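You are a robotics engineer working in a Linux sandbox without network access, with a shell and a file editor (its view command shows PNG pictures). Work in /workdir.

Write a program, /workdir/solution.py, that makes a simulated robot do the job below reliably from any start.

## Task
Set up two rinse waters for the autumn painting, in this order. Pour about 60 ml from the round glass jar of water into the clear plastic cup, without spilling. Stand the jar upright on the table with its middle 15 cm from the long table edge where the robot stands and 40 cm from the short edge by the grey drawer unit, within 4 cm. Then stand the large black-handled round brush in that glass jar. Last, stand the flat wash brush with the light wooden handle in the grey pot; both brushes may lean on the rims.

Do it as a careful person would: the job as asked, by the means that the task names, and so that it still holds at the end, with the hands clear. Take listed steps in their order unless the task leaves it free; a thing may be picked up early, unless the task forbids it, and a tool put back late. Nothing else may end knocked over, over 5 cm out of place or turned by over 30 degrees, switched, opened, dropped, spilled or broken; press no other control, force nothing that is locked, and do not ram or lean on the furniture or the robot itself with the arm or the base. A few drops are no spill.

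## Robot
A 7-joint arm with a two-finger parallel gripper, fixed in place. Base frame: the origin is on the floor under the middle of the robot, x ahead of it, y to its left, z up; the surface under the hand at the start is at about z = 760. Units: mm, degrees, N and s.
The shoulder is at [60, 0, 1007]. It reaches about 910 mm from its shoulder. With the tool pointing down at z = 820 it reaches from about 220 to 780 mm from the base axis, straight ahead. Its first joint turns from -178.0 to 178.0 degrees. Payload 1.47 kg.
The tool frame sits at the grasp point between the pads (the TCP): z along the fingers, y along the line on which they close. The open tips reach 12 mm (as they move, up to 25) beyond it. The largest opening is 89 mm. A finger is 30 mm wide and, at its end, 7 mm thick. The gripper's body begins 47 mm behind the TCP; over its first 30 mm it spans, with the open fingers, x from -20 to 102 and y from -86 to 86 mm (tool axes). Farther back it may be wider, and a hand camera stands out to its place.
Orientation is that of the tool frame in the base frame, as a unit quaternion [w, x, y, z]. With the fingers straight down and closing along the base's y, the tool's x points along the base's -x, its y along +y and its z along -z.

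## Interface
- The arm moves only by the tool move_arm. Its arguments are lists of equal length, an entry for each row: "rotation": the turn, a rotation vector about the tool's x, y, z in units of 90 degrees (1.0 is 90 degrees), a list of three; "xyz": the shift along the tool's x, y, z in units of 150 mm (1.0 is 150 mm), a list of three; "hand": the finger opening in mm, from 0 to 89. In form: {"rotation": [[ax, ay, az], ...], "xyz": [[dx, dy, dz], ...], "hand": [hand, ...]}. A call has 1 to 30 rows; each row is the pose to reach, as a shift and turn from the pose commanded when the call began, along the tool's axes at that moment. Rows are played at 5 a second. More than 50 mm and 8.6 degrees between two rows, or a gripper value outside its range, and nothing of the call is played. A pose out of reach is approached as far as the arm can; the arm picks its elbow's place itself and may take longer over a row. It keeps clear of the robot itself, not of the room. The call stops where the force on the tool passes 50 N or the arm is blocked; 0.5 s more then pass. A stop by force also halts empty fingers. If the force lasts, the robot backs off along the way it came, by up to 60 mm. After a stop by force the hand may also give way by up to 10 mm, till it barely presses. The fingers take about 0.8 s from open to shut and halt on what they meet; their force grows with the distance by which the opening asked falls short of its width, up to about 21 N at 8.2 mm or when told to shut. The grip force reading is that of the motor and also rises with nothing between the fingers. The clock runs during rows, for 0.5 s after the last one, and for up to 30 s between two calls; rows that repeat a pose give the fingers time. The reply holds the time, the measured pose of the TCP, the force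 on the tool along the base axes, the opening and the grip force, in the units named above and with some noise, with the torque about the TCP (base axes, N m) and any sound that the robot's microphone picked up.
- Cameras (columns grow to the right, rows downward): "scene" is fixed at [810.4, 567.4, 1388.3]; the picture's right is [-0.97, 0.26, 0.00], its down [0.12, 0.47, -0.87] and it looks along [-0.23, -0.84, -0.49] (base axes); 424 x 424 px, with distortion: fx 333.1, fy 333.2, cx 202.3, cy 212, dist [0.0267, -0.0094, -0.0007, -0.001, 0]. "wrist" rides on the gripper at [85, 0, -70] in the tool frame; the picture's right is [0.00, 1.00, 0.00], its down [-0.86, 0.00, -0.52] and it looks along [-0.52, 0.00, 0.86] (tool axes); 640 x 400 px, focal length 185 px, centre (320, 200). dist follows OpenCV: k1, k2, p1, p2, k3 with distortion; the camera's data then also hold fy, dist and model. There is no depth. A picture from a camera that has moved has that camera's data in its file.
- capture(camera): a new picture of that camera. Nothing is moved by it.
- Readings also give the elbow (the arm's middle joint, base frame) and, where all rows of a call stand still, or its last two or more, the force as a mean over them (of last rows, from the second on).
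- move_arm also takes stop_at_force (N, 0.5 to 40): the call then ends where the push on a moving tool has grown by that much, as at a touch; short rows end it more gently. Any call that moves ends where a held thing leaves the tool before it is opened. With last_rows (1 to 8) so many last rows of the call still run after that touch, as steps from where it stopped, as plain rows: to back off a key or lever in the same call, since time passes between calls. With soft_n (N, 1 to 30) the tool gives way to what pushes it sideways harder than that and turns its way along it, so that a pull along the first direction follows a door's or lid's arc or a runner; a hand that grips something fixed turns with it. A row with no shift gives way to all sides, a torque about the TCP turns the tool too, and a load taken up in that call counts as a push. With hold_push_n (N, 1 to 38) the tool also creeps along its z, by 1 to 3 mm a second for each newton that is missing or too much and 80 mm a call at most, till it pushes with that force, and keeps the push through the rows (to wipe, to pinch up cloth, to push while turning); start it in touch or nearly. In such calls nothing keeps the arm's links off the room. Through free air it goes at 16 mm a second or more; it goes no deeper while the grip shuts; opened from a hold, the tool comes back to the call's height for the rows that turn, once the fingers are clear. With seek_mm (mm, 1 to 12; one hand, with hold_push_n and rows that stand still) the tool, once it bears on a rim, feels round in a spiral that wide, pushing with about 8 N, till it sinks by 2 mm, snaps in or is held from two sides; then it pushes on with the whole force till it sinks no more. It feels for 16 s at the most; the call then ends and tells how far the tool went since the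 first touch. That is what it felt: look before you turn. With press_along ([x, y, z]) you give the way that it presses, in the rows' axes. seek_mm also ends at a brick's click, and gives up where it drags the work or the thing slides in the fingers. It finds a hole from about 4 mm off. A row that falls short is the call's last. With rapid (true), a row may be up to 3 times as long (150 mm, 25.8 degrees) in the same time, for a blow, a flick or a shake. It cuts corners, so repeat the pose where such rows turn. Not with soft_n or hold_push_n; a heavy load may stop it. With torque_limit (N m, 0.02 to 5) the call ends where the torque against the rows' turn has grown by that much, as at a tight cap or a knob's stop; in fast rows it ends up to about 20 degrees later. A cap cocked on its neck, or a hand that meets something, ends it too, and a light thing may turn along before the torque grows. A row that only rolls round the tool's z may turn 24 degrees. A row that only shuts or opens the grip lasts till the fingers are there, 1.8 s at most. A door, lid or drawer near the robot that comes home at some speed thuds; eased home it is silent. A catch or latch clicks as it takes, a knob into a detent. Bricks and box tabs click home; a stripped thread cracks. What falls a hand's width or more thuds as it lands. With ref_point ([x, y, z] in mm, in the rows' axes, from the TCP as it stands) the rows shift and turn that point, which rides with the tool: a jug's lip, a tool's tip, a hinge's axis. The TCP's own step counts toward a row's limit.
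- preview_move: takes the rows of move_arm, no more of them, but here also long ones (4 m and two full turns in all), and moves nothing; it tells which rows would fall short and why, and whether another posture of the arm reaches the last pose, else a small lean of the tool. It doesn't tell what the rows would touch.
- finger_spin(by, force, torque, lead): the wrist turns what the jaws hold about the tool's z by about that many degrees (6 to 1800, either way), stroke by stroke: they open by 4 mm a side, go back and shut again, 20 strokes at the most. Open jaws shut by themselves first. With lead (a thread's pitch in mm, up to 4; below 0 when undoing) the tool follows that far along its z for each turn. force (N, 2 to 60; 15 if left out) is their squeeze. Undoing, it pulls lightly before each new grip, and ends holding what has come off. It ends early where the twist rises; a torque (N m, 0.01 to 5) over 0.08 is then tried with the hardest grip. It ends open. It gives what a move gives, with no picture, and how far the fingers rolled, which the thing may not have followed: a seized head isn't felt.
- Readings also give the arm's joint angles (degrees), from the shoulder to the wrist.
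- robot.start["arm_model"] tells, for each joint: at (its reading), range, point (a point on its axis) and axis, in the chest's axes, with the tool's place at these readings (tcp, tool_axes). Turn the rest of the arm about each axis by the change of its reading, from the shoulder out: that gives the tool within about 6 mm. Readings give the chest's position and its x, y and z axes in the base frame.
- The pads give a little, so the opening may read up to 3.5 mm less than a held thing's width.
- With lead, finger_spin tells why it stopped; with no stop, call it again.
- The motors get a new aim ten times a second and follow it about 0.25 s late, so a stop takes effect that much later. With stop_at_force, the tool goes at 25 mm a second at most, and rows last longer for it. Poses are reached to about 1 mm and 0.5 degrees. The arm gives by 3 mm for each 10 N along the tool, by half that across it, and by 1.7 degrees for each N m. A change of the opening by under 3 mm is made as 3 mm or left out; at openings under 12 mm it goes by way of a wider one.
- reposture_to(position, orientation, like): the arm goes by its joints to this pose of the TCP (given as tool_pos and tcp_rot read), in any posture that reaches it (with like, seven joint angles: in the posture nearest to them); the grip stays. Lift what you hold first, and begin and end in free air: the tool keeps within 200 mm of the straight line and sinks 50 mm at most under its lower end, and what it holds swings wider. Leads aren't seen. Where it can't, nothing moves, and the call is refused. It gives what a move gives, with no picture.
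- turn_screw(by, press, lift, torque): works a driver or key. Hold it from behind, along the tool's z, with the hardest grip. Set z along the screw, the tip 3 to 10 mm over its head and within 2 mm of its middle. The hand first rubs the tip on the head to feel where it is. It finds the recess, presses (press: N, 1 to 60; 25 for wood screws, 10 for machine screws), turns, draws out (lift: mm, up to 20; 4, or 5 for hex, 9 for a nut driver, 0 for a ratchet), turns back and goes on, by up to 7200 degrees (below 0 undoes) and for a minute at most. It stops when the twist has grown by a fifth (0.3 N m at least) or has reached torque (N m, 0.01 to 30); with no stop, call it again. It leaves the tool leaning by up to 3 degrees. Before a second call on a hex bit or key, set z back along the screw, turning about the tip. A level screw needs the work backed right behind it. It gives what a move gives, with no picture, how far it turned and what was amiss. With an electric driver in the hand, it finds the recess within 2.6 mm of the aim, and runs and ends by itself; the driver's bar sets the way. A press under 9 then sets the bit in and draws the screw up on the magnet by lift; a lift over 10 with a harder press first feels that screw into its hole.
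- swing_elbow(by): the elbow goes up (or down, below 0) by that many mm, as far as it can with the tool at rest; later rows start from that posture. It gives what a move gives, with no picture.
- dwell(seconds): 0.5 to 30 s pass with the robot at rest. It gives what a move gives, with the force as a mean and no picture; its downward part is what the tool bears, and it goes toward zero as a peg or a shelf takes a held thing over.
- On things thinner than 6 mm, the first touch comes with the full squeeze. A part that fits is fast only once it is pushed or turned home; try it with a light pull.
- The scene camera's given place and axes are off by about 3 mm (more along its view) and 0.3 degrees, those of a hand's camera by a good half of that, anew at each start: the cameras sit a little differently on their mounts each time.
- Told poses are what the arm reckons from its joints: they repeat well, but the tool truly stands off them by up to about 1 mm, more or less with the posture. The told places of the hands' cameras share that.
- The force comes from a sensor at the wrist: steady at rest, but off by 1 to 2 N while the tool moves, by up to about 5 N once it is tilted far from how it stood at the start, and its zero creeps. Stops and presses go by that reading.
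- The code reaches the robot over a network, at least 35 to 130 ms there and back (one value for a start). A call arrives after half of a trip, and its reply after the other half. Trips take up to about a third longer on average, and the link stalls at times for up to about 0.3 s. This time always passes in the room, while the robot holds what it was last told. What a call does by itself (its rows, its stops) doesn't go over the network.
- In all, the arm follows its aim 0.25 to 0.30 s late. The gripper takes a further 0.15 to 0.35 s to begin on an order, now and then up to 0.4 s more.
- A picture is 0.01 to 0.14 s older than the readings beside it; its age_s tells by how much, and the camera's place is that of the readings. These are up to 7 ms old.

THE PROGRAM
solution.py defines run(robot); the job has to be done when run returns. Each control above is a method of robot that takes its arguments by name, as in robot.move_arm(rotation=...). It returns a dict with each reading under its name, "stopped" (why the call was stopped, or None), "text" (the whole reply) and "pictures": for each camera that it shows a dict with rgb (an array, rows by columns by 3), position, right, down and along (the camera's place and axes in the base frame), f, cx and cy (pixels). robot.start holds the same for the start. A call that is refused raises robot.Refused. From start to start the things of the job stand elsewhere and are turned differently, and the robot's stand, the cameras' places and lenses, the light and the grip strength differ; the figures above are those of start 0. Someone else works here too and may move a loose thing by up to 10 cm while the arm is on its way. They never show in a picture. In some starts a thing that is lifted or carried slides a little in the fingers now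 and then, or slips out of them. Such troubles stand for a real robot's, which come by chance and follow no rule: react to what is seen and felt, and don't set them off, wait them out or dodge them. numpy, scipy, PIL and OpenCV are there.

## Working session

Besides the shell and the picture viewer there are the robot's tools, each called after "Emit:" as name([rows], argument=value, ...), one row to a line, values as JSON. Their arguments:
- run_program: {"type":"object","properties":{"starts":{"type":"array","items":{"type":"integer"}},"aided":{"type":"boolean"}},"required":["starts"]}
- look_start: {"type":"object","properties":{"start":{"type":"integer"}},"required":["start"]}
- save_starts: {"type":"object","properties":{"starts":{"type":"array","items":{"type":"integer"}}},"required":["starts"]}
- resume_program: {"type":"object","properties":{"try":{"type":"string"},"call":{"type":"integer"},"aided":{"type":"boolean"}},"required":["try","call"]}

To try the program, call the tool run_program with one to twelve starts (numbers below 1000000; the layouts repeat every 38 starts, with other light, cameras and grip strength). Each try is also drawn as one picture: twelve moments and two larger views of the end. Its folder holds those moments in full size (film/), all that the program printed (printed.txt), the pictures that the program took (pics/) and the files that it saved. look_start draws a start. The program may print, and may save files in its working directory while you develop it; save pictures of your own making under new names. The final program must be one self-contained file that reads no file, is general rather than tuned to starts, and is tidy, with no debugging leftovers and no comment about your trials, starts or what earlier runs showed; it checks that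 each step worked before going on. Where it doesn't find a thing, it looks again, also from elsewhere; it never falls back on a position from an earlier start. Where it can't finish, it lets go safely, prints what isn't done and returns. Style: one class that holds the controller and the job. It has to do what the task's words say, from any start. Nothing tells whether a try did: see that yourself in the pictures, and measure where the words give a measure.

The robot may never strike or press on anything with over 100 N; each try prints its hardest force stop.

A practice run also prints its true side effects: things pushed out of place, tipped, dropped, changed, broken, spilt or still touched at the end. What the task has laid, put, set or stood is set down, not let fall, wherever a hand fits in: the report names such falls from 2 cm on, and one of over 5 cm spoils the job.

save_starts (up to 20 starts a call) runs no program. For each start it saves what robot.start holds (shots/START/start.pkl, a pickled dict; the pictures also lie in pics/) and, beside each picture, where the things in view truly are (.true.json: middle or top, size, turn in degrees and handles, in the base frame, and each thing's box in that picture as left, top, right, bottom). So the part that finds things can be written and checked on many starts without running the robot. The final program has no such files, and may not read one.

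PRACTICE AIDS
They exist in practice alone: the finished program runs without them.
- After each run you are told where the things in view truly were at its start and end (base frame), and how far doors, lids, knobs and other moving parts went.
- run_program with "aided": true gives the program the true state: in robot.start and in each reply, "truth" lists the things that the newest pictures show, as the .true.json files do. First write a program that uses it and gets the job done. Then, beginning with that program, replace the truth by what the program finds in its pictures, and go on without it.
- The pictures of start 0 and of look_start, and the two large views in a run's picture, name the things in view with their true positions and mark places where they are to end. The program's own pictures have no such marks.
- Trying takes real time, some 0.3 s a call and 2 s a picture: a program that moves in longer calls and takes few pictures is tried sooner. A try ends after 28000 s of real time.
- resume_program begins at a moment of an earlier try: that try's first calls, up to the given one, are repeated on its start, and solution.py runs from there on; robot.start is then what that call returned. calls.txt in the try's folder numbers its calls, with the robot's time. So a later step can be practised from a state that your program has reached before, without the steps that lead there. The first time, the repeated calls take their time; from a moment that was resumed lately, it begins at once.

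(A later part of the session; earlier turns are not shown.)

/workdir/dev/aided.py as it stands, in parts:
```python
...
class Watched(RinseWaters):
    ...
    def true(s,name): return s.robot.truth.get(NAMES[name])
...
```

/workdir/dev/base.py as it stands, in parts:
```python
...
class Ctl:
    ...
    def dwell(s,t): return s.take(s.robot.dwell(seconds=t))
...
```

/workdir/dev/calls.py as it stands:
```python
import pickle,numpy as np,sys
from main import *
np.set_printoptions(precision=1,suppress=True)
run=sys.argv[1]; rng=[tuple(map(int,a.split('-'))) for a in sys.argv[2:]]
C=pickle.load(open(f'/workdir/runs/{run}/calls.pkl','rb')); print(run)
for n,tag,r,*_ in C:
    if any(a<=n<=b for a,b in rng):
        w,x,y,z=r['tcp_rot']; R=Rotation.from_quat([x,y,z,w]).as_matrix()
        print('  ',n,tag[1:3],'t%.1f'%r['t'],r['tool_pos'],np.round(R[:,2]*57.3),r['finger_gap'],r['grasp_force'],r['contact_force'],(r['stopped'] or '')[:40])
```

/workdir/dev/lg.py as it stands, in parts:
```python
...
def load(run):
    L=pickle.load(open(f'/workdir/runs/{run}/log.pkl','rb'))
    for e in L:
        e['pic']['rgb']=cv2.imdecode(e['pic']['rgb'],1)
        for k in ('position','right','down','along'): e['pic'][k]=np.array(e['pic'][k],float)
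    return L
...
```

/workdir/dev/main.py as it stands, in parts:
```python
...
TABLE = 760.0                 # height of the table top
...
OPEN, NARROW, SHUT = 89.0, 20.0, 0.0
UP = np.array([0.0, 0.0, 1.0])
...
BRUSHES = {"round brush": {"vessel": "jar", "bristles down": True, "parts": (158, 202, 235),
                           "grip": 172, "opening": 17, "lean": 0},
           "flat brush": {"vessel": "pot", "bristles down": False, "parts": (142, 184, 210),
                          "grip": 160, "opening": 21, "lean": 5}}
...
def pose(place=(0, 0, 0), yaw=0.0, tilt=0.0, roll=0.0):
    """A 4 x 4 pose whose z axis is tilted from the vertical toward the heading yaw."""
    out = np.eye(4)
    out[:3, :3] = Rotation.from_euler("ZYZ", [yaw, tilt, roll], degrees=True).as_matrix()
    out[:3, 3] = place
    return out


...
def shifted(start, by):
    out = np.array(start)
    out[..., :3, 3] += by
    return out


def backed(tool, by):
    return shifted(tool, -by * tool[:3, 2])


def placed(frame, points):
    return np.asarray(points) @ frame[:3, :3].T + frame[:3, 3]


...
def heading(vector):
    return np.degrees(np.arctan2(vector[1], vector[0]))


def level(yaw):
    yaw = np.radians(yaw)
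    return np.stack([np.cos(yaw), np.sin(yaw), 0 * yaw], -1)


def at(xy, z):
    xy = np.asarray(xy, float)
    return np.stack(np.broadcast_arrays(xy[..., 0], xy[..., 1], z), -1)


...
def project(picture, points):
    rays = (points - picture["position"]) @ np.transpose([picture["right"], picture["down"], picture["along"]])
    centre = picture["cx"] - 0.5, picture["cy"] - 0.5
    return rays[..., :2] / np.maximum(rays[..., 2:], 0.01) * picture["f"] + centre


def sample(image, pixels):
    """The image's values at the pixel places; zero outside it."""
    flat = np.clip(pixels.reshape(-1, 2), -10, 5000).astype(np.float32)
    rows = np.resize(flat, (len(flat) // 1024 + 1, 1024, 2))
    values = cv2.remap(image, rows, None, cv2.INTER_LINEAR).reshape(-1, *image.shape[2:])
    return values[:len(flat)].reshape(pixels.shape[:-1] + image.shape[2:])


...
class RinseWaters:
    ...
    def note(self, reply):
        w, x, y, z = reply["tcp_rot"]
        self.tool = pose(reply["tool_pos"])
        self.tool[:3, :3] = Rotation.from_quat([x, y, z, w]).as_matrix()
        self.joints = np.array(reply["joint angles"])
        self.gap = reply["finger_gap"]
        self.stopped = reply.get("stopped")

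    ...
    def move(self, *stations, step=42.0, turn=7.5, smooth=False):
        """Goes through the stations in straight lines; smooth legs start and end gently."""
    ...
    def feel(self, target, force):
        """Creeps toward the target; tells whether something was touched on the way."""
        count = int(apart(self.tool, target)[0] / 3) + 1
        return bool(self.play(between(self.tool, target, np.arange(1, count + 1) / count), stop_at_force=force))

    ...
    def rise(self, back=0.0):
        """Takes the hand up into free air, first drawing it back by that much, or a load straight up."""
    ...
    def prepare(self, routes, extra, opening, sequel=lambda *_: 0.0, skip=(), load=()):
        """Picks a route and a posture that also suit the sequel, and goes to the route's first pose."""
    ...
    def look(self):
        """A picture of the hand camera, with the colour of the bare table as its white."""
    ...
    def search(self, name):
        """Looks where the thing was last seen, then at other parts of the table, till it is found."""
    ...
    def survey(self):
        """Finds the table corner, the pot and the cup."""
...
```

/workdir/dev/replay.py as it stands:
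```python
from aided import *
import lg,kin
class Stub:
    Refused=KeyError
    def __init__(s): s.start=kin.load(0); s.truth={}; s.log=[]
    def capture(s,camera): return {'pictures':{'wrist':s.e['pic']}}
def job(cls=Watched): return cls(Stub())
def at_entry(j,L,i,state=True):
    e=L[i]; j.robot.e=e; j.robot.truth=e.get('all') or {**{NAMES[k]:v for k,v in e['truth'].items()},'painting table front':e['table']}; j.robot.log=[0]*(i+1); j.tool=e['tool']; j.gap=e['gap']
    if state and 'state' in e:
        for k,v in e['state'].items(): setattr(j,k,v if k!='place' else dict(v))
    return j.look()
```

View /workdir/m.png

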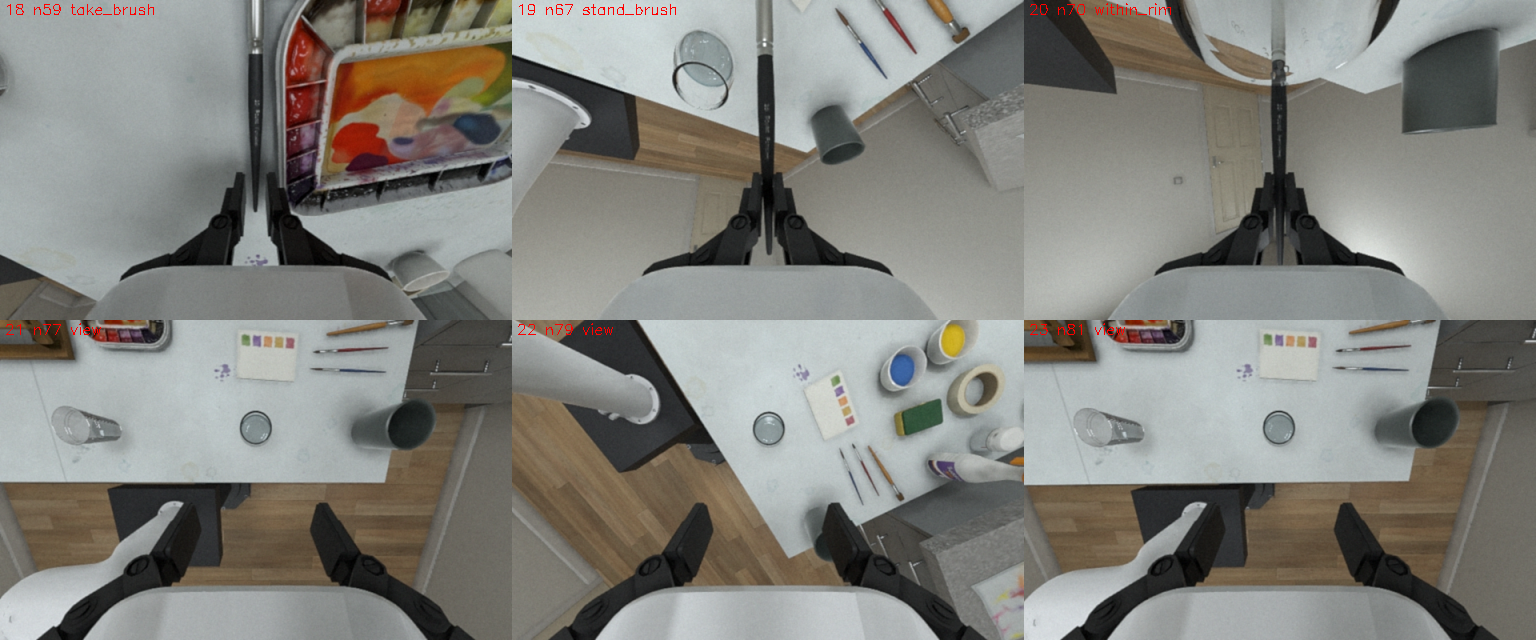

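```bash
cd /workdir/dev; cat > t8.py <<'E'
from replay import *
import glob,os
for run in sys.argv[1:]:
  for d in sorted(glob.glob(f'/workdir/runs/{run}_*')):
    if not os.path.exists(d+'/log.pkl'): continue
    L=pickle.load(open(d+'/log.pkl','rb'))
    for i,e in enumerate(L):
        st=e.get('state') or {}
        n=st.get('load')
        if n in BRUSHES and n in e['truth']:
            t=e['truth'][n]; T=e['tool']; B=T@st['held']; ln=BRUSHES[n]['parts'][2]
            mid=placed(B,(0,0,ln/2)); inv=np.linalg.inv(T)
            h=np.linalg.inv(st['held'])
            print(os.path.basename(d),i,n[:5],'t%.0f'%e['reply']['t'],'lean %.0f cant %.0f'%(np.degrees(np.arcsin(-h[2,2])),heading(h[:3,2])),'tilt %.0f true %s'%(np.degrees(np.arcsin(B[2,2])),t['tilt']),'mid',placed(inv,mid),'true',placed(inv,np.array(t['centre'],float)),'g',e['gap'],e['reply']['grasp_force'])
E
python3 t8.py 011 012 013 014
```

```text
011_start0 19 round t113 lean 10 cant 7 tilt 73 true 73 mid [54.1  0.3 33.6] true [55.2 -0.  34. ] g 9.2 20.7
011_start0 20 round t116 lean 10 cant 7 tilt 72 true 73 mid [54.1  0.3 33.6] true [55.7  0.1 33.6] g 9.2 21.0
011_start0 21 round t122 lean 10 cant 7 tilt 72 true 74 mid [54.1  0.3 33.6] true [55.3  0.5 36.3] g 8.8 21.2
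011_start0 22 round t127 lean 10 cant 7 tilt 72 true 74 mid [54.1  0.3 33.6] true [55.9  0.2 35.8] g 8.8 21.6
011_start0 23 round t131 lean 10 cant 7 tilt 73 true 74 mid [54.1  0.3 33.6] true [55.9  0.1 35.3] g 8.8 21.5
011_start0 24 round t135 lean 10 cant 7 tilt 72 true 74 mid [54.1  0.3 33.6] true [55.9  0.9 35.7] g 8.8 21.4
011_start30 37 round t267 lean 20 cant 14 tilt 72 true 77 mid [50.7 -0.7 46.7] true [51.  -0.7 46.1] g 8.5 28.0
011_start30 38 round t272 lean 20 cant 14 tilt 73 true 77 mid [50.7 -0.7 46.7] true [51.1 -0.7 46.8] g 8.5 28.2
011_start30 39 round t277 lean 20 cant 14 tilt 73 true 77 mid [50.7 -0.7 46.7] true [51.1 -0.2 47.5] g 8.5 27.3
011_start7 19 round t135 lean 10 cant 14 tilt 72 true 72 mid [54.  -0.4 34.9] true [54.5  0.1 35.8] g 8.8 22.5
011_start7 20 round t138 lean 10 cant 14 tilt 73 true 73 mid [54.  -0.4 34.9] true [54.7  0.2 35.8] g 8.8 22.9
011_start7 21 round t142 lean 10 cant 14 tilt 72 true 72 mid [54.  -0.4 34.9] true [54.2  0.2 35.7] g 8.8 22.5
011_start7 22 round t146 lean 10 cant 14 tilt 73 true 73 mid [54.  -0.4 34.9] true [54.5 -0.4 35.6] g 8.8 23.1
011_start7 23 round t151 lean 10 cant 14 tilt 73 true 73 mid [54.  -0.4 34.9] true [54.7  0.1 35.7] g 8.8 23.1
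011_start7 24 round t154 lean 10 cant 14 tilt 72 true 72 mid [54.  -0.4 34.9] true [55.  -0.3 36. ] g 8.8 22.8
012_start0 20 round t117 lean 10 cant 7 tilt 28 true 28 mid [54.7 -0.1 33.1] true [52.9 -0.2 33.4] g 9.2 20.7
012_start0 21 round t122 lean 10 cant 7 tilt 62 true 62 mid [54.7 -0.1 33.1] true [53.8  0.3 33. ] g 9.2 20.9
012_start0 26 flat  t166 lean 20 cant -7 tilt 28 true 28 mid [52.8 -0.5 44.4] true [54.7  1.4 45.4] g 9.2 20.5
012_start0 27 flat  t170 lean 20 cant -7 tilt 57 true 57 mid [52.8 -0.5 44.4] true [54.   0.9 45.8] g 9.2 20.9
012_start30 23 round t188 lean 10 cant 7 tilt 28 true 30 mid [54.2  0.1 33.8] true [52.9 -0.7 34.4] g 9.2 28.1
012_start30 24 round t193 lean 10 cant 7 tilt 62 true 64 mid [54.2  0.1 33.8] true [52.8 -0.5 34.6] g 9.2 27.5
012_start30 25 round t200 lean 10 cant 7 tilt 28 true 31 mid [54.2  0.1 33.8] true [52.3 -0.8 35.8] g 9.2 27.8
012_start30 26 round t203 lean 10 cant 7 tilt 28 true 30 mid [54.2  0.1 33.8] true [52.7 -0.5 35.4] g 9.2 27.8
012_start30 27 round t207 lean 10 cant 7 tilt 62 true 64 mid [54.2  0.1 33.8] true [52.8 -0.4 35.5] g 9.2 27.8
012_start30 28 round t214 lean 10 cant 7 tilt 28 true 31 mid [54.2  0.1 33.8] true [52.9 -0.9 37. ] g 9.2 27.7
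012_start30 29 round t220 lean 10 cant 7 tilt 28 true 32 mid [54.2  0.1 33.8] true [51.8 -0.1 36.9] g 9.2 27.9
012_start30 30 round t224 lean 10 cant 7 tilt 63 true 64 mid [54.2  0.1 33.8] true [52.9 -0.5 34.9] g 9.2 28.2
012_start34 22 round t184 lean 10 cant 7 tilt 28 true 28 mid [54.3 -0.3 33. ] true [49.9 -0.1 31.8] g 9.5 27.9
012_start34 23 round t189 lean 10 cant 7 tilt 63 true 63 mid [54.3 -0.3 33. ] true [50.3 -0.5 32.1] g 9.5 28.1
012_start34 24 round t196 lean 10 cant 7 tilt 28 true 29 mid [54.3 -0.3 33. ] true [50.3  0.6 32. ] g 9.5 28.1
012_start34 25 round t201 lean 10 cant 7 tilt 62 true 63 mid [54.3 -0.3 33. ] true [50.5 -0.1 32.6] g 9.5 27.9
012_start34 26 round t207 lean 10 cant 7 tilt 28 true 32 mid [54.3 -0.3 33. ] true [50.2 -0.9 34.3] g 9.5 27.6
012_start34 27 round t212 lean 10 cant 7 tilt 28 true 32 mid [54.3 -0.3 33. ] true [50.8  0.1 34.5] g 9.5 27.3
012_start34 28 round t217 lean 10 cant 7 tilt 63 true 65 mid [54.3 -0.3 33. ] true [50.6 -0.  34.8] g 9.5 27.9
012_start34 29 round t228 lean 10 cant 7 tilt 28 true 32 mid [54.3 -0.3 33. ] true [54.4 -0.5 35.9] g 9.5 27.7
012_start34 30 round t232 lean 10 cant 7 tilt 63 true 65 mid [54.3 -0.3 33. ] true [54.2  0.2 35.4] g 9.5 28.0
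013_start13 23 round t151 lean 10 cant -0 tilt 28 true 28 mid [53.4  0.2 31.7] true [54.8  0.3 32.2] g 9.6 28.3
013_start13 24 round t155 lean 10 cant -0 tilt 62 true 62 mid [53.4  0.2 31.7] true [54.6  0.5 32.1] g 9.6 27.7
013_start13 29 flat  t196 lean 10 cant 7 tilt 28 true 29 mid [54.  -0.5 33.2] true [54.7 -0.1 33.5] g 8.8 28.5
013_start13 30 flat  t200 lean 10 cant 7 tilt 57 true 57 mid [54.  -0.5 33.2] true [55.1  0.3 33.8] g 8.8 28.0
013_start2 20 round t147 lean 10 cant 7 tilt 28 true 28 mid [53.8 -0.7 33.9] true [53.3 -0.2 34.2] g 9.2 27.7
013_start2 21 round t152 lean 10 cant 7 tilt 62 true 62 mid [53.8 -0.7 33.9] true [54.5 -0.4 34.2] g 9.2 27.6
013_start2 29 flat  t215 lean 20 cant -7 tilt 28 true 28 mid [51.6 -0.4 43.9] true [53.3  0.8 44.8] g 9.2 27.5
013_start2 30 flat  t220 lean 20 cant -7 tilt 57 true 57 mid [51.6 -0.4 43.9] true [54.2  1.1 45.2] g 9.2 27.5
013_start30 32 round t247 lean 20 cant -0 tilt 28 true 90 mid [51. -0. 44.] true [51.1 -0.1 43.5] g 8.8 27.8
013_start30 33 round t251 lean 20 cant -0 tilt 62 true 90 mid [51. -0. 44.] true [51.8 -0.2 44.3] g 8.8 28.0
013_start30 38 flat  t293 lean 10 cant -0 tilt 28 true 28 mid [54.2  0.2 32.9] true [56.1  0.9 32.8] g 9.5 27.9
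013_start30 39 flat  t297 lean 10 cant -0 tilt 57 true 57 mid [54.2  0.2 32.9] true [56.4 -0.2 33.4] g 9.5 27.9
013_start34 21 round t177 lean 10 cant 7 tilt 28 true 28 mid [53.7 -0.1 33.4] true [49.7  0.3 32.6] g 9.5 27.7
013_start34 22 round t182 lean 10 cant 7 tilt 63 true 63 mid [53.7 -0.1 33.4] true [49.4 -0.4 33.5] g 9.5 27.5
013_start34 27 flat  t224 lean 10 cant 0 tilt 28 true 29 mid [54.9 -0.2 32.4] true [57.4 -0.3 35. ] g 9.2 27.8
013_start34 28 flat  t228 lean 10 cant 0 tilt 57 true 58 mid [54.9 -0.2 32.4] true [58.9 -0.2 35.7] g 9.2 27.8
013_start7 20 round t158 lean 10 cant 14 tilt 28 true 28 mid [53.5 -0.4 33.6] true [54.7 -1.  34.3] g 8.8 23.4
013_start7 21 round t163 lean 10 cant 14 tilt 62 true 62 mid [53.5 -0.4 33.6] true [54.7 -0.6 34.9] g 8.8 22.8
013_start7 26 flat  t207 lean 10 cant -0 tilt 28 true 38 mid [54.6  0.8 31.4] true [55.   0.2 32.6] g 8.0 22.5
013_start7 27 flat  t212 lean 10 cant -0 tilt 57 true 60 mid [54.6  0.8 31.4] true [54.3  0.1 31.1] g 8.0 22.4
014_start22 19 round t137 lean 0 cant 7 tilt 28 true 43 mid [54.  -0.3 20.7] true [51.8 -1.2 30.5] g 9.9 28.1
014_start22 20 round t142 lean 0 cant 7 tilt 63 true 86 mid [54.  -0.3 20.7] true [50.2 -0.7 36.3] g 9.9 27.3
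014_start31 19 round t146 lean -0 cant 0 tilt 28 true 44 mid [53.9 -0.1 19. ] true [53.9  0.1 31. ] g 10.0 27.9
014_start31 20 round t150 lean -0 cant 0 tilt 63 true 86 mid [53.9 -0.1 19. ] true [51.8 -0.3 36. ] g 10.0 27.4
014_start35 19 round t118 lean 0 cant 0 tilt 28 true 43 mid [54.7 -0.4 19. ] true [54.3  0.5 28.7] g 9.9 26.3
014_start35 20 round t122 lean 0 cant 0 tilt 63 true 87 mid [54.7 -0.4 19. ] true [51.8 -0.2 35.1] g 9.9 25.8
014_start35 30 round t180 lean -0 cant -0 tilt 28 true 129 mid [54.6 -0.6 19.1] true [55.3 -0.1 19.2] g 9.9 25.9
014_start35 31 round t185 lean -0 cant -0 tilt 62 true 109 mid [54.6 -0.6 19.1] true [54.9 -0.2 19.6] g 9.9 26.2
014_start35 36 flat  t224 lean 5 cant -0 tilt 28 true 27 mid [54.6  0.2 25. ] true [57.7  0.2 25.7] g 9.6 25.6
014_start35 37 flat  t228 lean 5 cant -0 tilt 57 true 57 mid [54.6  0.2 25. ] true [57.9  0.5 25.3] g 9.6 25.9
```

```bash
cd /workdir/dev; cat > exp.py <<'E'
from aided import *
class Exp(Watched):
    def trial(s,name,grip,lean,cant=0,rev=False,first=False,roll=0):
        s.look(); t=s.true(name); c=np.array(t['centre'][:2]); ln=BRUSHES[name]['parts'][2]; w=level(t['yaw'])[:2]*ln/2
        tip,butt=c+w,c-w
        low,high=(tip,butt) if BRUSHES[name]['bristles down']!=rev else (butt,tip)
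        brush=pose(at(low,TABLE+6),heading(high-low),90)
        sin,cos=np.sin(np.radians(lean)),np.cos(np.radians(lean))
        hold=backed(pose((0,0,grip),cant,90+lean),(25*cos+15*sin-5.5)/cos+abs(cant)/5); g=brush@hold
        narrow=BRUSHES[name]['opening']
        if first:
            s.rise(); s.grip(narrow); s.prepare([[shifted(g,270*UP),shifted(g,70*UP)]],0,narrow)
        s.move(shifted(g,70*UP),backed(g,12))
        s.feel(backed(g,-9),3.0); s.grip(narrow-3); s.feel(backed(g,-9),3.0); s.grip(SHUT)
        down=s.tool; g0=s.gap; held=np.linalg.inv(down)@brush; mid=placed(held,(0,0,ln/2)); out=[]
        s.move(shifted(down,70*UP))
        for k in range(2):
            if k: s.note(s.robot.dwell(seconds=8))
            s.look(); t=s.true(name); out.append((placed(np.linalg.inv(s.tool),np.array(t['centre'],float))-mid,t['tilt'],s.gap))
        print('\n',name[:5],'grip',grip,'lean',lean,'cant',cant,'rev' if rev else '','dz %.1f'%(down-g)[2,3],'g',g0,*[f'| {a} t{b} g{c}' for a,b,c in out],end='')
        back=brush@pose(yaw=roll)@np.linalg.inv(held)
        s.move(shifted(back,10*UP)); s.feel(shifted(back,-4*UP),3.0); s.grip(narrow); s.move(shifted(s.tool,70*UP))
    def run(s):
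        s.survey(); s.search('round brush'); first=True
        for grip in (172,160,148,136,124):
            for lean in (0,5,10):
                s.trial('round brush',grip,lean,7 if grip<150 else 0,first=first); first=False
        s.search('flat brush'); first=True
        for grip in (168,160,150,138):
            for lean in (5,10,17):
                s.trial('flat brush',grip,lean,first=first); first=False
E
cat > ../solution.py <<'E'
import sys; sys.path.insert(0,'/workdir/dev')
import aided,exp
def run(robot): aided.run(robot,exp.Exp)
E
```

```text
(no output)
```

Emit:
run_program(starts=[31,0], aided=true)

```text
start 31: the program ran to its end; ended at 258 s after 163 calls; force stops 0; side effects: none; picture: runs/015_start31/film.png
truly, at the start (base frame, mm): glass water jar middle [815.0, -125.0, 808.0], turned -46.0 degrees; clear plastic cup middle [230.0, 144.0, 808.0], turned 74.0 degrees; painting table front top [325.0, 280.0, 760.0], turned -90.0 degrees; large round brush middle [517.0, 125.0, 766.0], turned 82.0 degrees; flat wash brush middle [580.0, -450.0, 766.0], turned 86.0 degrees; grey brush pot middle [353.0, -340.0, 820.0], turned -4.0 degrees; rigger brush middle [490.0, -450.0, 763.0], turned 88.0 degrees; colour swatch panel middle [520.0, -240.0, 762.0], turned -93.0 degrees; fine round brush middle [535.0, -450.0, 763.0], turned 93.0 degrees
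truly, at the end (base frame, mm): glass water jar middle [815.0, -125.0, 808.0], turned -46.0 degrees; clear plastic cup middle [230.0, 144.0, 808.0], turned 74.0 degrees; painting table front top [325.0, 280.0, 760.0], turned -90.0 degrees; large round brush middle [533.0, 110.0, 766.0], turned 82.0 degrees; flat wash brush middle [580.0, -450.0, 766.0], turned 86.0 degrees; grey brush pot middle [353.0, -340.0, 820.0], turned -4.0 degrees; mixing tray middle [692.0, 97.0, 771.0], turned -91.0 degrees; paint palette middle [698.0, 94.0, 771.0], turned -91.0 degrees; easel frame middle [654.0, 384.0, 887.0], turned to 33.2 degrees (shut 33.0, open 60.0); autumn painting middle [648.0, 397.0, 898.0], turned -90.0 degrees; table easel middle [680.0, 375.0, 784.0], turned -90.0 degrees; colour swatch panel middle [520.0, -240.0, 762.0], turned -93.0 degrees; grey drawing board middle [678.0, 451.0, 908.0], turned -90.0 degrees; blue wash dish middle [690.0, -250.0, 781.0], turned -90.0 degrees; easel top clamp middle [806.0, 382.0, 1006.0], slid to -0.3 (shut 0.0, open 85.0)
truly, parts that move: easel frame turns from 33 (shut) to 60 (open) degrees: 33.2 at the start, 33.2 to 33.2 on the way, 33.2 at the end; easel top clamp slides from 0 (shut) to 85 (open) mm: -0 at the start, -0.3 to -0 on the way, -0.3 at the end
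cam [-0.6 -0.6  2.2] 0.62; corner [-0.4 -2.7] 0.0 0.80 0.94; pot #3 0.7 0.71; cup #3 1.1 0.36; round #4 [ 3.5 -1.3  0.1] 0.90; 
 round grip 172 lean 0 cant 0  dz -0.2 g 10.0 | [-0.   0.6  0.4] t1 g10.0 | [-0.1  0.5  0.3] t1 g10.0
 round grip 172 lean 5 cant 0  dz -0.3 g 10.0 | [0.5 0.6 1. ] t1 g10.0 | [0.3 0.6 0.9] t2 g10.0
 round grip 172 lean 10 cant 0  dz -0.3 g 10.0 | [-0.3  0.2  1.4] t2 g10.0 | [-0.4 -0.1  1.2] t2 g10.0
 round grip 160 lean 0 cant 0  dz -0.2 g 10.4 | [0.1 0.4 0.5] t2 g10.4 | [0.2 0.7 0.5] t2 g10.4
 round grip 160 lean 5 cant 0  dz -0.3 g 10.4 | [ 0.1 -0.3  1.4] t2 g10.4 | [-0.2 -0.3  1.3] t2 g10.4
 round grip 160 lean 10 cant 0  dz -0.3 g 10.8 | [-0.4 -0.1  1.6] t3 g10.8 | [-0.4  0.3  1.7] t3 g10.8
 round grip 148 lean 0 cant 7  dz -0.4 g 11.6 | [0.8 0.5 1.8] t6 g11.6 | [0.6 0.3 2. ] t7 g11.6
 round grip 148 lean 5 cant 7  dz -0.4 g 11.6 | [-0.3  0.3  1.8] t7 g11.2 | [-0.4  0.7  2.2] t7 g11.2
 round grip 148 lean 10 cant 7  dz -0.3 g 11.2 | [-0.4 -1.5  1.5] t5 g11.2 | [-0.4 -0.6  1.7] t5 g11.2
 round grip 136 lean 0 cant 7  dz -0.3 g 12.4 | [0.2 0.4 0.5] t8 g12.0 | [-0.3  0.3  0.6] t9 g12.0
 round grip 136 lean 5 cant 7  dz -0.4 g 12.0 | [-6.7  0.3 22.9] t21 g12.0 | [-18.    1.9  69.4] t45 g0.0  !! call 163 ['play', 'follow', 'move'] stopped in row 1: the held thing left the tool; the commanded pose is now the measured one
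Traceback (most recent call last):
  File "/workdir/dev/aided.py", line 93, in run
    try: job.run()
         ~~~~~~~^^
  File "/workdir/dev/exp.py", line 27, in run
    s.trial('round brush',grip,lean,7 if grip<150 else 0,first=first); first=False
    ~~~~~~~^^^^^^^^^^^^^^^^^^^^^^^^^^^^^^^^^^^^^^^^^^^^^^^^^^^^^^^^^^
  File "/workdir/dev/exp.py", line 22, in trial
    s.move(shifted(back,10*UP)); s.feel(shifted(back,-4*UP),3.0); s.grip(narrow); s.move(shifted(s.tool,70*UP))
    ~~~~~~^^^^^^^^^^^^^^^^^^^^^
  File "/workdir/dev/main.py", line 391, in move
    self.follow(rows)
    ~~~~~~~~~~~^^^^^^
  File "/workdir/dev/main.py", line 396, in follow
    raise Setback(f"the arm stopped: {self.stopped}")
main.Setback: the arm stopped: stopped in row 1: the held thing left the tool; the commanded pose is now the measured one

start 0: the program ran to its end; ended at 32 s after 19 calls; force stops 0; side effects: none; picture: runs/015_start0/film.png
truly, at the start (base frame, mm): glass water jar middle [943.0, 16.0, 808.0], turned 151.0 degrees; clear plastic cup middle [377.0, -277.0, 808.0], turned -123.0 degrees; painting table front top [325.0, 80.0, 760.0], turned -90.0 degrees; large round brush middle [517.0, -75.0, 766.0], turned 82.0 degrees; flat wash brush middle [580.0, -650.0, 766.0], turned 86.0 degrees; grey brush pot middle [328.0, -712.0, 820.0], turned 7.0 degrees; colour swatch panel middle [520.0, -440.0, 762.0], turned -93.0 degrees
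truly, at the end (base frame, mm): glass water jar middle [943.0, 16.0, 808.0], turned 151.0 degrees; clear plastic cup middle [377.0, -277.0, 808.0], turned -123.0 degrees; painting table front top [325.0, 80.0, 760.0], turned -90.0 degrees; large round brush middle [505.0, -83.0, 766.0], turned 85.0 degrees; flat wash brush middle [580.0, -650.0, 766.0], turned 86.0 degrees; grey brush pot middle [328.0, -712.0, 820.0], turned 7.0 degrees; mixing tray middle [682.0, -103.0, 771.0], turned -91.0 degrees; paint palette middle [688.0, -106.0, 771.0], turned -91.0 degrees; colour swatch panel middle [520.0, -440.0, 762.0], turned -93.0 degrees; easel frame middle [654.0, 184.0, 887.0], turned to 33.2 degrees (shut 33.0, open 60.0); autumn painting middle [648.0, 197.0, 898.0], turned -90.0 degrees; table easel middle [680.0, 175.0, 784.0], turned -90.0 degrees; blue wash dish middle [690.0, -450.0, 781.0], turned -90.0 degrees; grey drawing board middle [678.0, 251.0, 908.0], turned -90.0 degrees; yellow wash dish middle [810.0, -450.0, 781.0], turned -90.0 degrees
truly, parts that move: easel frame turns from 33 (shut) to 60 (open) degrees: 33.2 at the start, 33.2 to 33.2 on the way, 33.2 at the end; easel top clamp slides from 0 (shut) to 85 (open) mm: -0 at the start, -0 to -0 on the way, -0 at the end
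cam [ 1.8  0.5 -1.7] 0.70; corner [ 4.6 -0.4] 0.3 0.89 0.74; pot #3 1.4 0.67; cup #3 0.7 0.47; round #4 [ 2.9 -0.3 -0.2] 0.92;   !! call 19 ['play', 'follow', 'move'] stopped in row 2: the held thing left the tool; the commanded pose is now the measured one
Traceback (most recent call last):
  File "/workdir/dev/aided.py", line 93, in run
    try: job.run()
         ~~~~~~~^^
  File "/workdir/dev/exp.py", line 27, in run
    s.trial('round brush',grip,lean,7 if grip<150 else 0,first=first); first=False
    ~~~~~~~^^^^^^^^^^^^^^^^^^^^^^^^^^^^^^^^^^^^^^^^^^^^^^^^^^^^^^^^^^
  File "/workdir/dev/exp.py", line 16, in trial
    s.move(shifted(down,70*UP))
    ~~~~~~^^^^^^^^^^^^^^^^^^^^^
  File "/workdir/dev/main.py", line 391, in move
    self.follow(rows)
    ~~~~~~~~~~~^^^^^^
  File "/workdir/dev/main.py", line 396, in follow
    raise Setback(f"the arm stopped: {self.stopped}")
main.Setback: the arm stopped: stopped in row 2: the held thing left the tool; the commanded pose is now the measured one
```

```bash
cd /workdir/dev; python3 calls.py 015_start0 12-20; python3 calls.py 015_start31 12-24 150-163; ls ../runs/015_start0 ../runs/015_start0/film; python3 - <<'E'
import pickle,glob,os
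for d in sorted(glob.glob('/workdir/runs/01[1-4]_*')):
    if not os.path.exists(d+'/calls.pkl'): continue
    C=pickle.load(open(d+'/calls.pkl','rb')); out=[]
    for k,c in enumerate(C):
        n,tag,r=c[:3]
        if tag[1:3]==['grip','take_brush'] and r['grasp_force']>5 and r['finger_gap']<13:
            seq=[(C[m][2]['finger_gap'],(C[m][2]['stopped'] or '')[8:40]) for m in range(k,min(k+4,len(C)))]
            out.append(f"   n{n} t{r['t']:.0f} F{r['grasp_force']} "+' '.join(f'{g}{"["+s+"]" if s else ""}' for g,s in seq))
    print(os.path.basename(d)); print('\n'.join(out))
E
```

```text
015_start0
   12 ['grip'] t20.3 [465.4, -181.3, 1060.2] [ 20.  10. -53.] 16.8 0.1 [0.5, -0.1, -0.9] 
   13 ['follow', 'move'] t22.9 [509.1, -129.8, 1055.1] [ -0.  -0. -57.] 16.8 0.1 [0.0, 0.1, -0.9] 
   14 ['follow', 'move'] t25.0 [509.9, -129.0, 797.6] [  0.   0. -57.] 16.8 0.0 [0.0, 0.1, 0.0] 
   15 ['feel'] t27.0 [509.7, -128.6, 785.2] [  0.   0. -57.] 16.5 0.1 [-0.4, 0.2, 0.2] stopped in row 7: the force on the tool 
   16 ['grip'] t28.6 [509.4, -128.5, 785.1] [  0.   0. -57.] 13.5 0.1 [-0.1, 0.1, 0.1] 
   17 ['feel'] t29.6 [509.6, -128.4, 785.1] [  0.   0. -57.] 13.5 0.0 [-0.2, 0.1, 0.2] stopped in row 2: the force on the tool 
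   18 ['grip'] t30.8 [509.5, -128.4, 785.1] [  0.   0. -57.] 10.0 21.5 [-0.1, 0.1, 0.0] 
   19 ['follow', 'move'] t32.0 [509.4, -128.5, 855.1] [  0.   0. -57.] 0.0 17.0 [-0.5, 0.1, -0.6] stopped in row 2: the held thing left th
015_start31
   12 ['grip'] t20.4 [391.3, 138.1, 1060.2] [ 21.  -9. -53.] 16.8 0.1 [0.0, 0.0, 0.0] 
   13 ['follow', 'move'] t24.1 [509.3, 70.2, 1055.6] [ -0.   0. -57.] 16.8 0.1 [0.3, -0.1, 0.4] 
   14 ['follow', 'move'] t26.1 [510.2, 70.8, 796.9] [  0.  -0. -57.] 16.8 0.1 [-0.1, 0.1, 0.3] 
   15 ['feel'] t27.8 [509.7, 70.3, 785.4] [ -0.   0. -57.] 16.8 0.1 [-0.1, -0.2, 0.7] stopped in row 6: the force on the tool 
   16 ['grip'] t29.1 [509.6, 70.3, 785.4] [ -0.   0. -57.] 13.6 0.1 [-0.1, 0.1, 0.1] 
   17 ['feel'] t30.1 [509.9, 70.3, 785.4] [ -0.   0. -57.] 13.6 0.1 [-0.2, 0.0, 0.9] stopped in row 2: the force on the tool 
   18 ['grip'] t31.5 [509.8, 70.3, 785.3] [ -0.   0. -57.] 10.0 28.3 [0.0, 0.0, 0.4] 
   19 ['follow', 'move'] t32.5 [509.2, 70.4, 854.7] [ -0.   0. -57.] 10.0 28.2 [-0.2, -0.5, 0.1] 
   21 [] t41.2 [509.3, 70.5, 854.6] [ -0.   0. -57.] 10.0 28.3 [-0.1, 0.0, -0.1] 
   23 ['follow', 'move'] t42.2 [510.4, 70.2, 795.1] [ -0.   0. -57.] 9.6 28.5 [-0.1, -0.1, 0.1] 
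   24 ['feel'] t44.0 [509.7, 69.9, 785.0] [ -0.   0. -57.] 9.6 27.9 [-0.3, -0.1, 0.8] stopped in row 5: the force on the tool 
   150 ['feel'] t238.7 [518.9, 104.7, 786.6] [  7.  -1. -57.] 12.0 28.0 [-0.7, 0.0, 0.8] stopped in row 5: the force on the tool 
   151 ['grip'] t239.9 [518.9, 104.7, 786.7] [  7.  -1. -57.] 16.8 0.0 [-0.5, 0.1, 0.2] 
   152 ['follow', 'move'] t241.0 [519.5, 105.0, 856.8] [  7.  -1. -57.] 16.8 0.1 [-0.6, 0.2, -0.2] 
   154 ['follow', 'move'] t242.3 [516.4, 102.8, 799.2] [  7.   4. -57.] 16.8 0.0 [-0.6, 0.4, -0.2] 
   155 ['feel'] t244.1 [518.9, 103.4, 787.7] [  8.   4. -57.] 16.8 0.1 [-0.8, 0.1, 0.6] stopped in row 6: the force on the tool 
   156 ['grip'] t245.4 [519.7, 103.2, 787.7] [  8.   4. -57.] 14.0 0.1 [-0.5, 0.3, 0.0] 
   157 ['feel'] t246.3 [519.7, 103.1, 787.5] [  8.   4. -57.] 14.0 0.0 [-0.4, 0.1, 0.0] stopped in row 2: the force on the tool 
   158 ['grip'] t247.5 [519.6, 103.1, 787.5] [  8.   4. -57.] 12.0 28.1 [-0.5, 0.2, -0.1] 
   159 ['follow', 'move'] t248.5 [519.3, 103.2, 857.7] [  8.   4. -57.] 12.0 0.2 [-0.5, 0.2, -0.8] 
   161 [] t257.1 [519.1, 103.3, 857.4] [  8.   4. -57.] 0.0 22.7 [-0.6, 0.3, -0.3] 
   163 ['follow', 'move'] t258.1 [519.3, 103.6, 849.5] [  7.   4. -57.] 0.0 22.9 [-0.6, 0.1, -0.6] stopped in row 1: the held thing left th
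../runs/015_start0:
calls.pkl
calls.txt
film
film.png
log.pkl
pics
printed.txt
solution.py

../runs/015_start0/film:
00_0s.png
01_6s.png
02_6s.png
03_12s.png
04_12s.png
05_19s.png
06_19s.png
07_25s.png
08_25s.png
09_31s.png
10_31s.png
11_32s.png
011_start0
   n64 t107 F21.1 9.2 9.2 9.2 9.2
011_start30
   n65 t140 F19.8 0.0[in row 1: the held thing left th] 19.7 20.1 20.1
   n139 t260 F27.7 8.5 8.5 8.5 8.5
011_start7
   n63 t129 F23.2 8.8 8.8 8.8 8.8
012_start0
   n67 t111 F21.3 9.2 9.2 9.2 9.2
   n95 t158 F20.9 9.2 9.2 9.2 9.2
012_start30
   n68 t147 F27.4 8.8 0.0[in row 5: the held thing left th] 20.1 20.1
   n89 t182 F28.5 9.2 9.2 9.2 9.2
012_start34
   n63 t147 F28.0 9.2 0.0[in row 5: the held thing left th] 19.9 19.9
   n84 t179 F27.7 9.5 9.5 9.5 9.5
013_start13
   n78 t145 F28.3 9.6 9.6 9.6 9.6
   n106 t190 F27.8 8.8 8.8 8.8 8.8
013_start2
   n66 t141 F27.9 9.2 9.2 9.2 9.2
   n105 t208 F27.8 9.2 9.2 9.2 9.2
013_start30
   n87 t185 F22.0 0.0 20.1 20.1 20.1
   n107 t213 F22.1 0.0 20.1 20.1 20.1
   n127 t240 F28.0 8.8 8.8 8.8 8.8
   n155 t287 F28.0 9.5 9.5 9.5 9.5
013_start34
   n72 t171 F28.0 9.5 9.5 9.5 9.5
   n101 t218 F27.6 9.5 9.2 9.2 9.2
013_start7
   n69 t152 F23.3 8.8 8.8 8.8 8.8
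   n98 t202 F23.0 8.8 8.0 8.0 8.0
014_start22
   n64 t131 F28.0 10.4 9.9 9.9 9.9
014_start31
   n64 t140 F27.5 10.0 10.0 10.0 10.0
014_start35
   n63 t113 F26.1 9.9 9.9 9.9 9.9
   n100 t175 F25.4 9.9 9.9 9.9 9.9
   n127 t216 F25.7 9.6 9.6 9.6 9.6
```

```bash
cd /workdir/dev; cat > t7.py <<'E'
from replay import *
import cv2,sys
ims=[]
for run,i in (('014_start22',16),('013_start34',17),('013_start34',18),('015_start0',4)):
    L=lg.load(run); j=job(Watched)
    p=at_entry(j,L,i); T=L[i]['table']['top']; c=np.array([T[0]-135,T[1]-885,0])
    k=5; im=cv2.resize(p['rgb'][:,:,::-1].copy(),None,fx=k,fy=k,interpolation=cv2.INTER_CUBIC)
    for z in range(766,900,10):
        q=project(p,c+np.array([343.4,846.4,z]))*k+2
        cv2.circle(im,tuple(q.astype(int)),2,(0,0,255) if z!=836 else (0,255,0),-1)
    q=(project(p,c+np.array([343.4,846.4,810]))*k).astype(int); x=np.clip(q[0]-190,0,640*k-380); y=np.clip(q[1]-230,0,400*k-460)
    ims.append(im[y:y+460,x:x+380]); print(p['position']-c)
cv2.imwrite('/workdir/m.png',np.hstack(ims))
E
python3 t7.py
```

```text
[ 267.9  748.2 1124.1]
[ 244.   693.3 1123.3]
[ 160.2  952.9 1169.5]
[ 249.6  677.4 1127.6]
```

View /workdir/m.png

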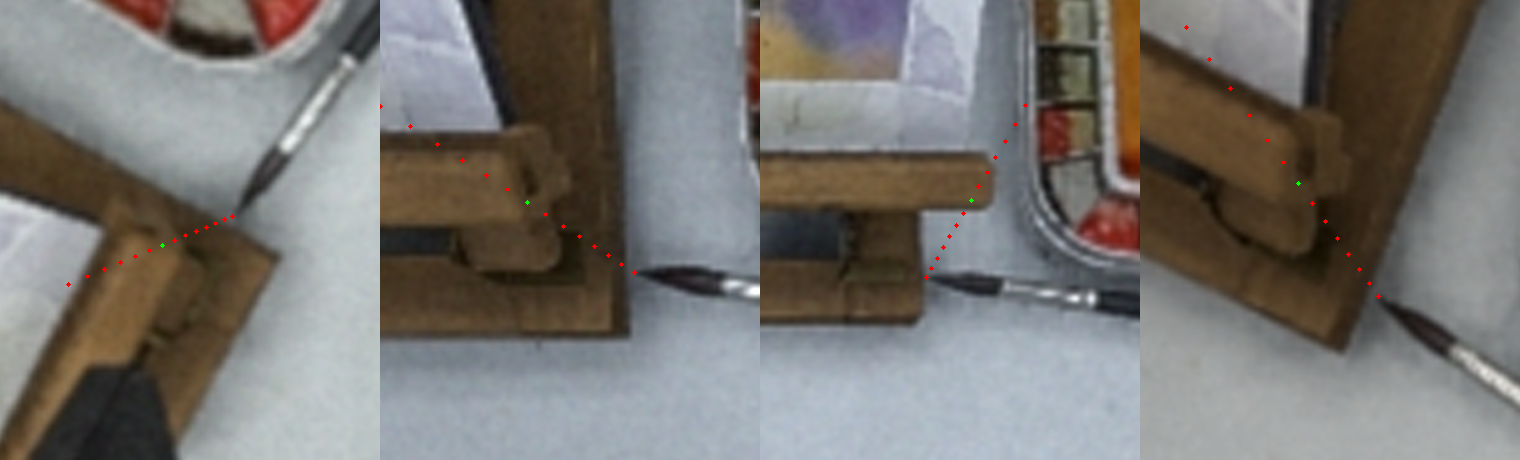

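```bash
cd /workdir/dev; cat > t9.py <<'E'
from replay import *
import cv2,sys
def unwarp(p,B,ln):
    a=np.arange(-10,ln+10,.25); b=np.arange(-14,14,.25)
    P=placed(B,np.stack(np.broadcast_arrays(0,b[None,:],a[:,None]),-1).reshape(-1,3)).reshape(len(a),len(b),3)
    im=sample(p['rgb'].astype(np.float32),project(p,P)).astype(np.uint8)[:,:,::-1].copy()
    return im
ims=[]
for run,i in (('013_start13',23),('013_start13',24),('013_start2',20),('013_start34',22),('014_start35',30),('014_start22',19),('013_start2',29),('013_start2',30),('013_start30',38),('013_start30',39),('014_start35',36),('013_start13',29),('013_start13',30)):
    L=lg.load(run); j=job(Watched); p=at_entry(j,L,i); n=j.load; ln=BRUSHES[n]['parts'][2]
    B=j.tool@j.held; t=L[i]['truth'][n]; d=np.array(t['centre'])-placed(B,(0,0,ln/2))
    if (run,i)!=('014_start22',19): B=shifted(B,d)
    w=j.tool[:3,1]; w=w-B[:3,2]*(w@B[:3,2]); w/=np.linalg.norm(w); B[:3,1]=w; B[:3,0]=np.cross(w,B[:3,2])
    im=unwarp(p,B,235)
    rev=(n=='round brush') or run=='013_start13'
    for a in range(0,BRUSHES[n]['parts'][0],8):
        wd=np.interp(a/BRUSHES[n]['parts'][0],*HANDLE); aa=ln-a if rev else a
        for sg in(-1,1): cv2.circle(im,(int(round((sg*wd+14)*4)),int((aa+10)*4)),1,(0,0,255),-1)
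    ims.append(im)
cv2.imwrite('/workdir/m.png',np.hstack(ims))
E
python3 t9.py
```

```text
(no output)
```

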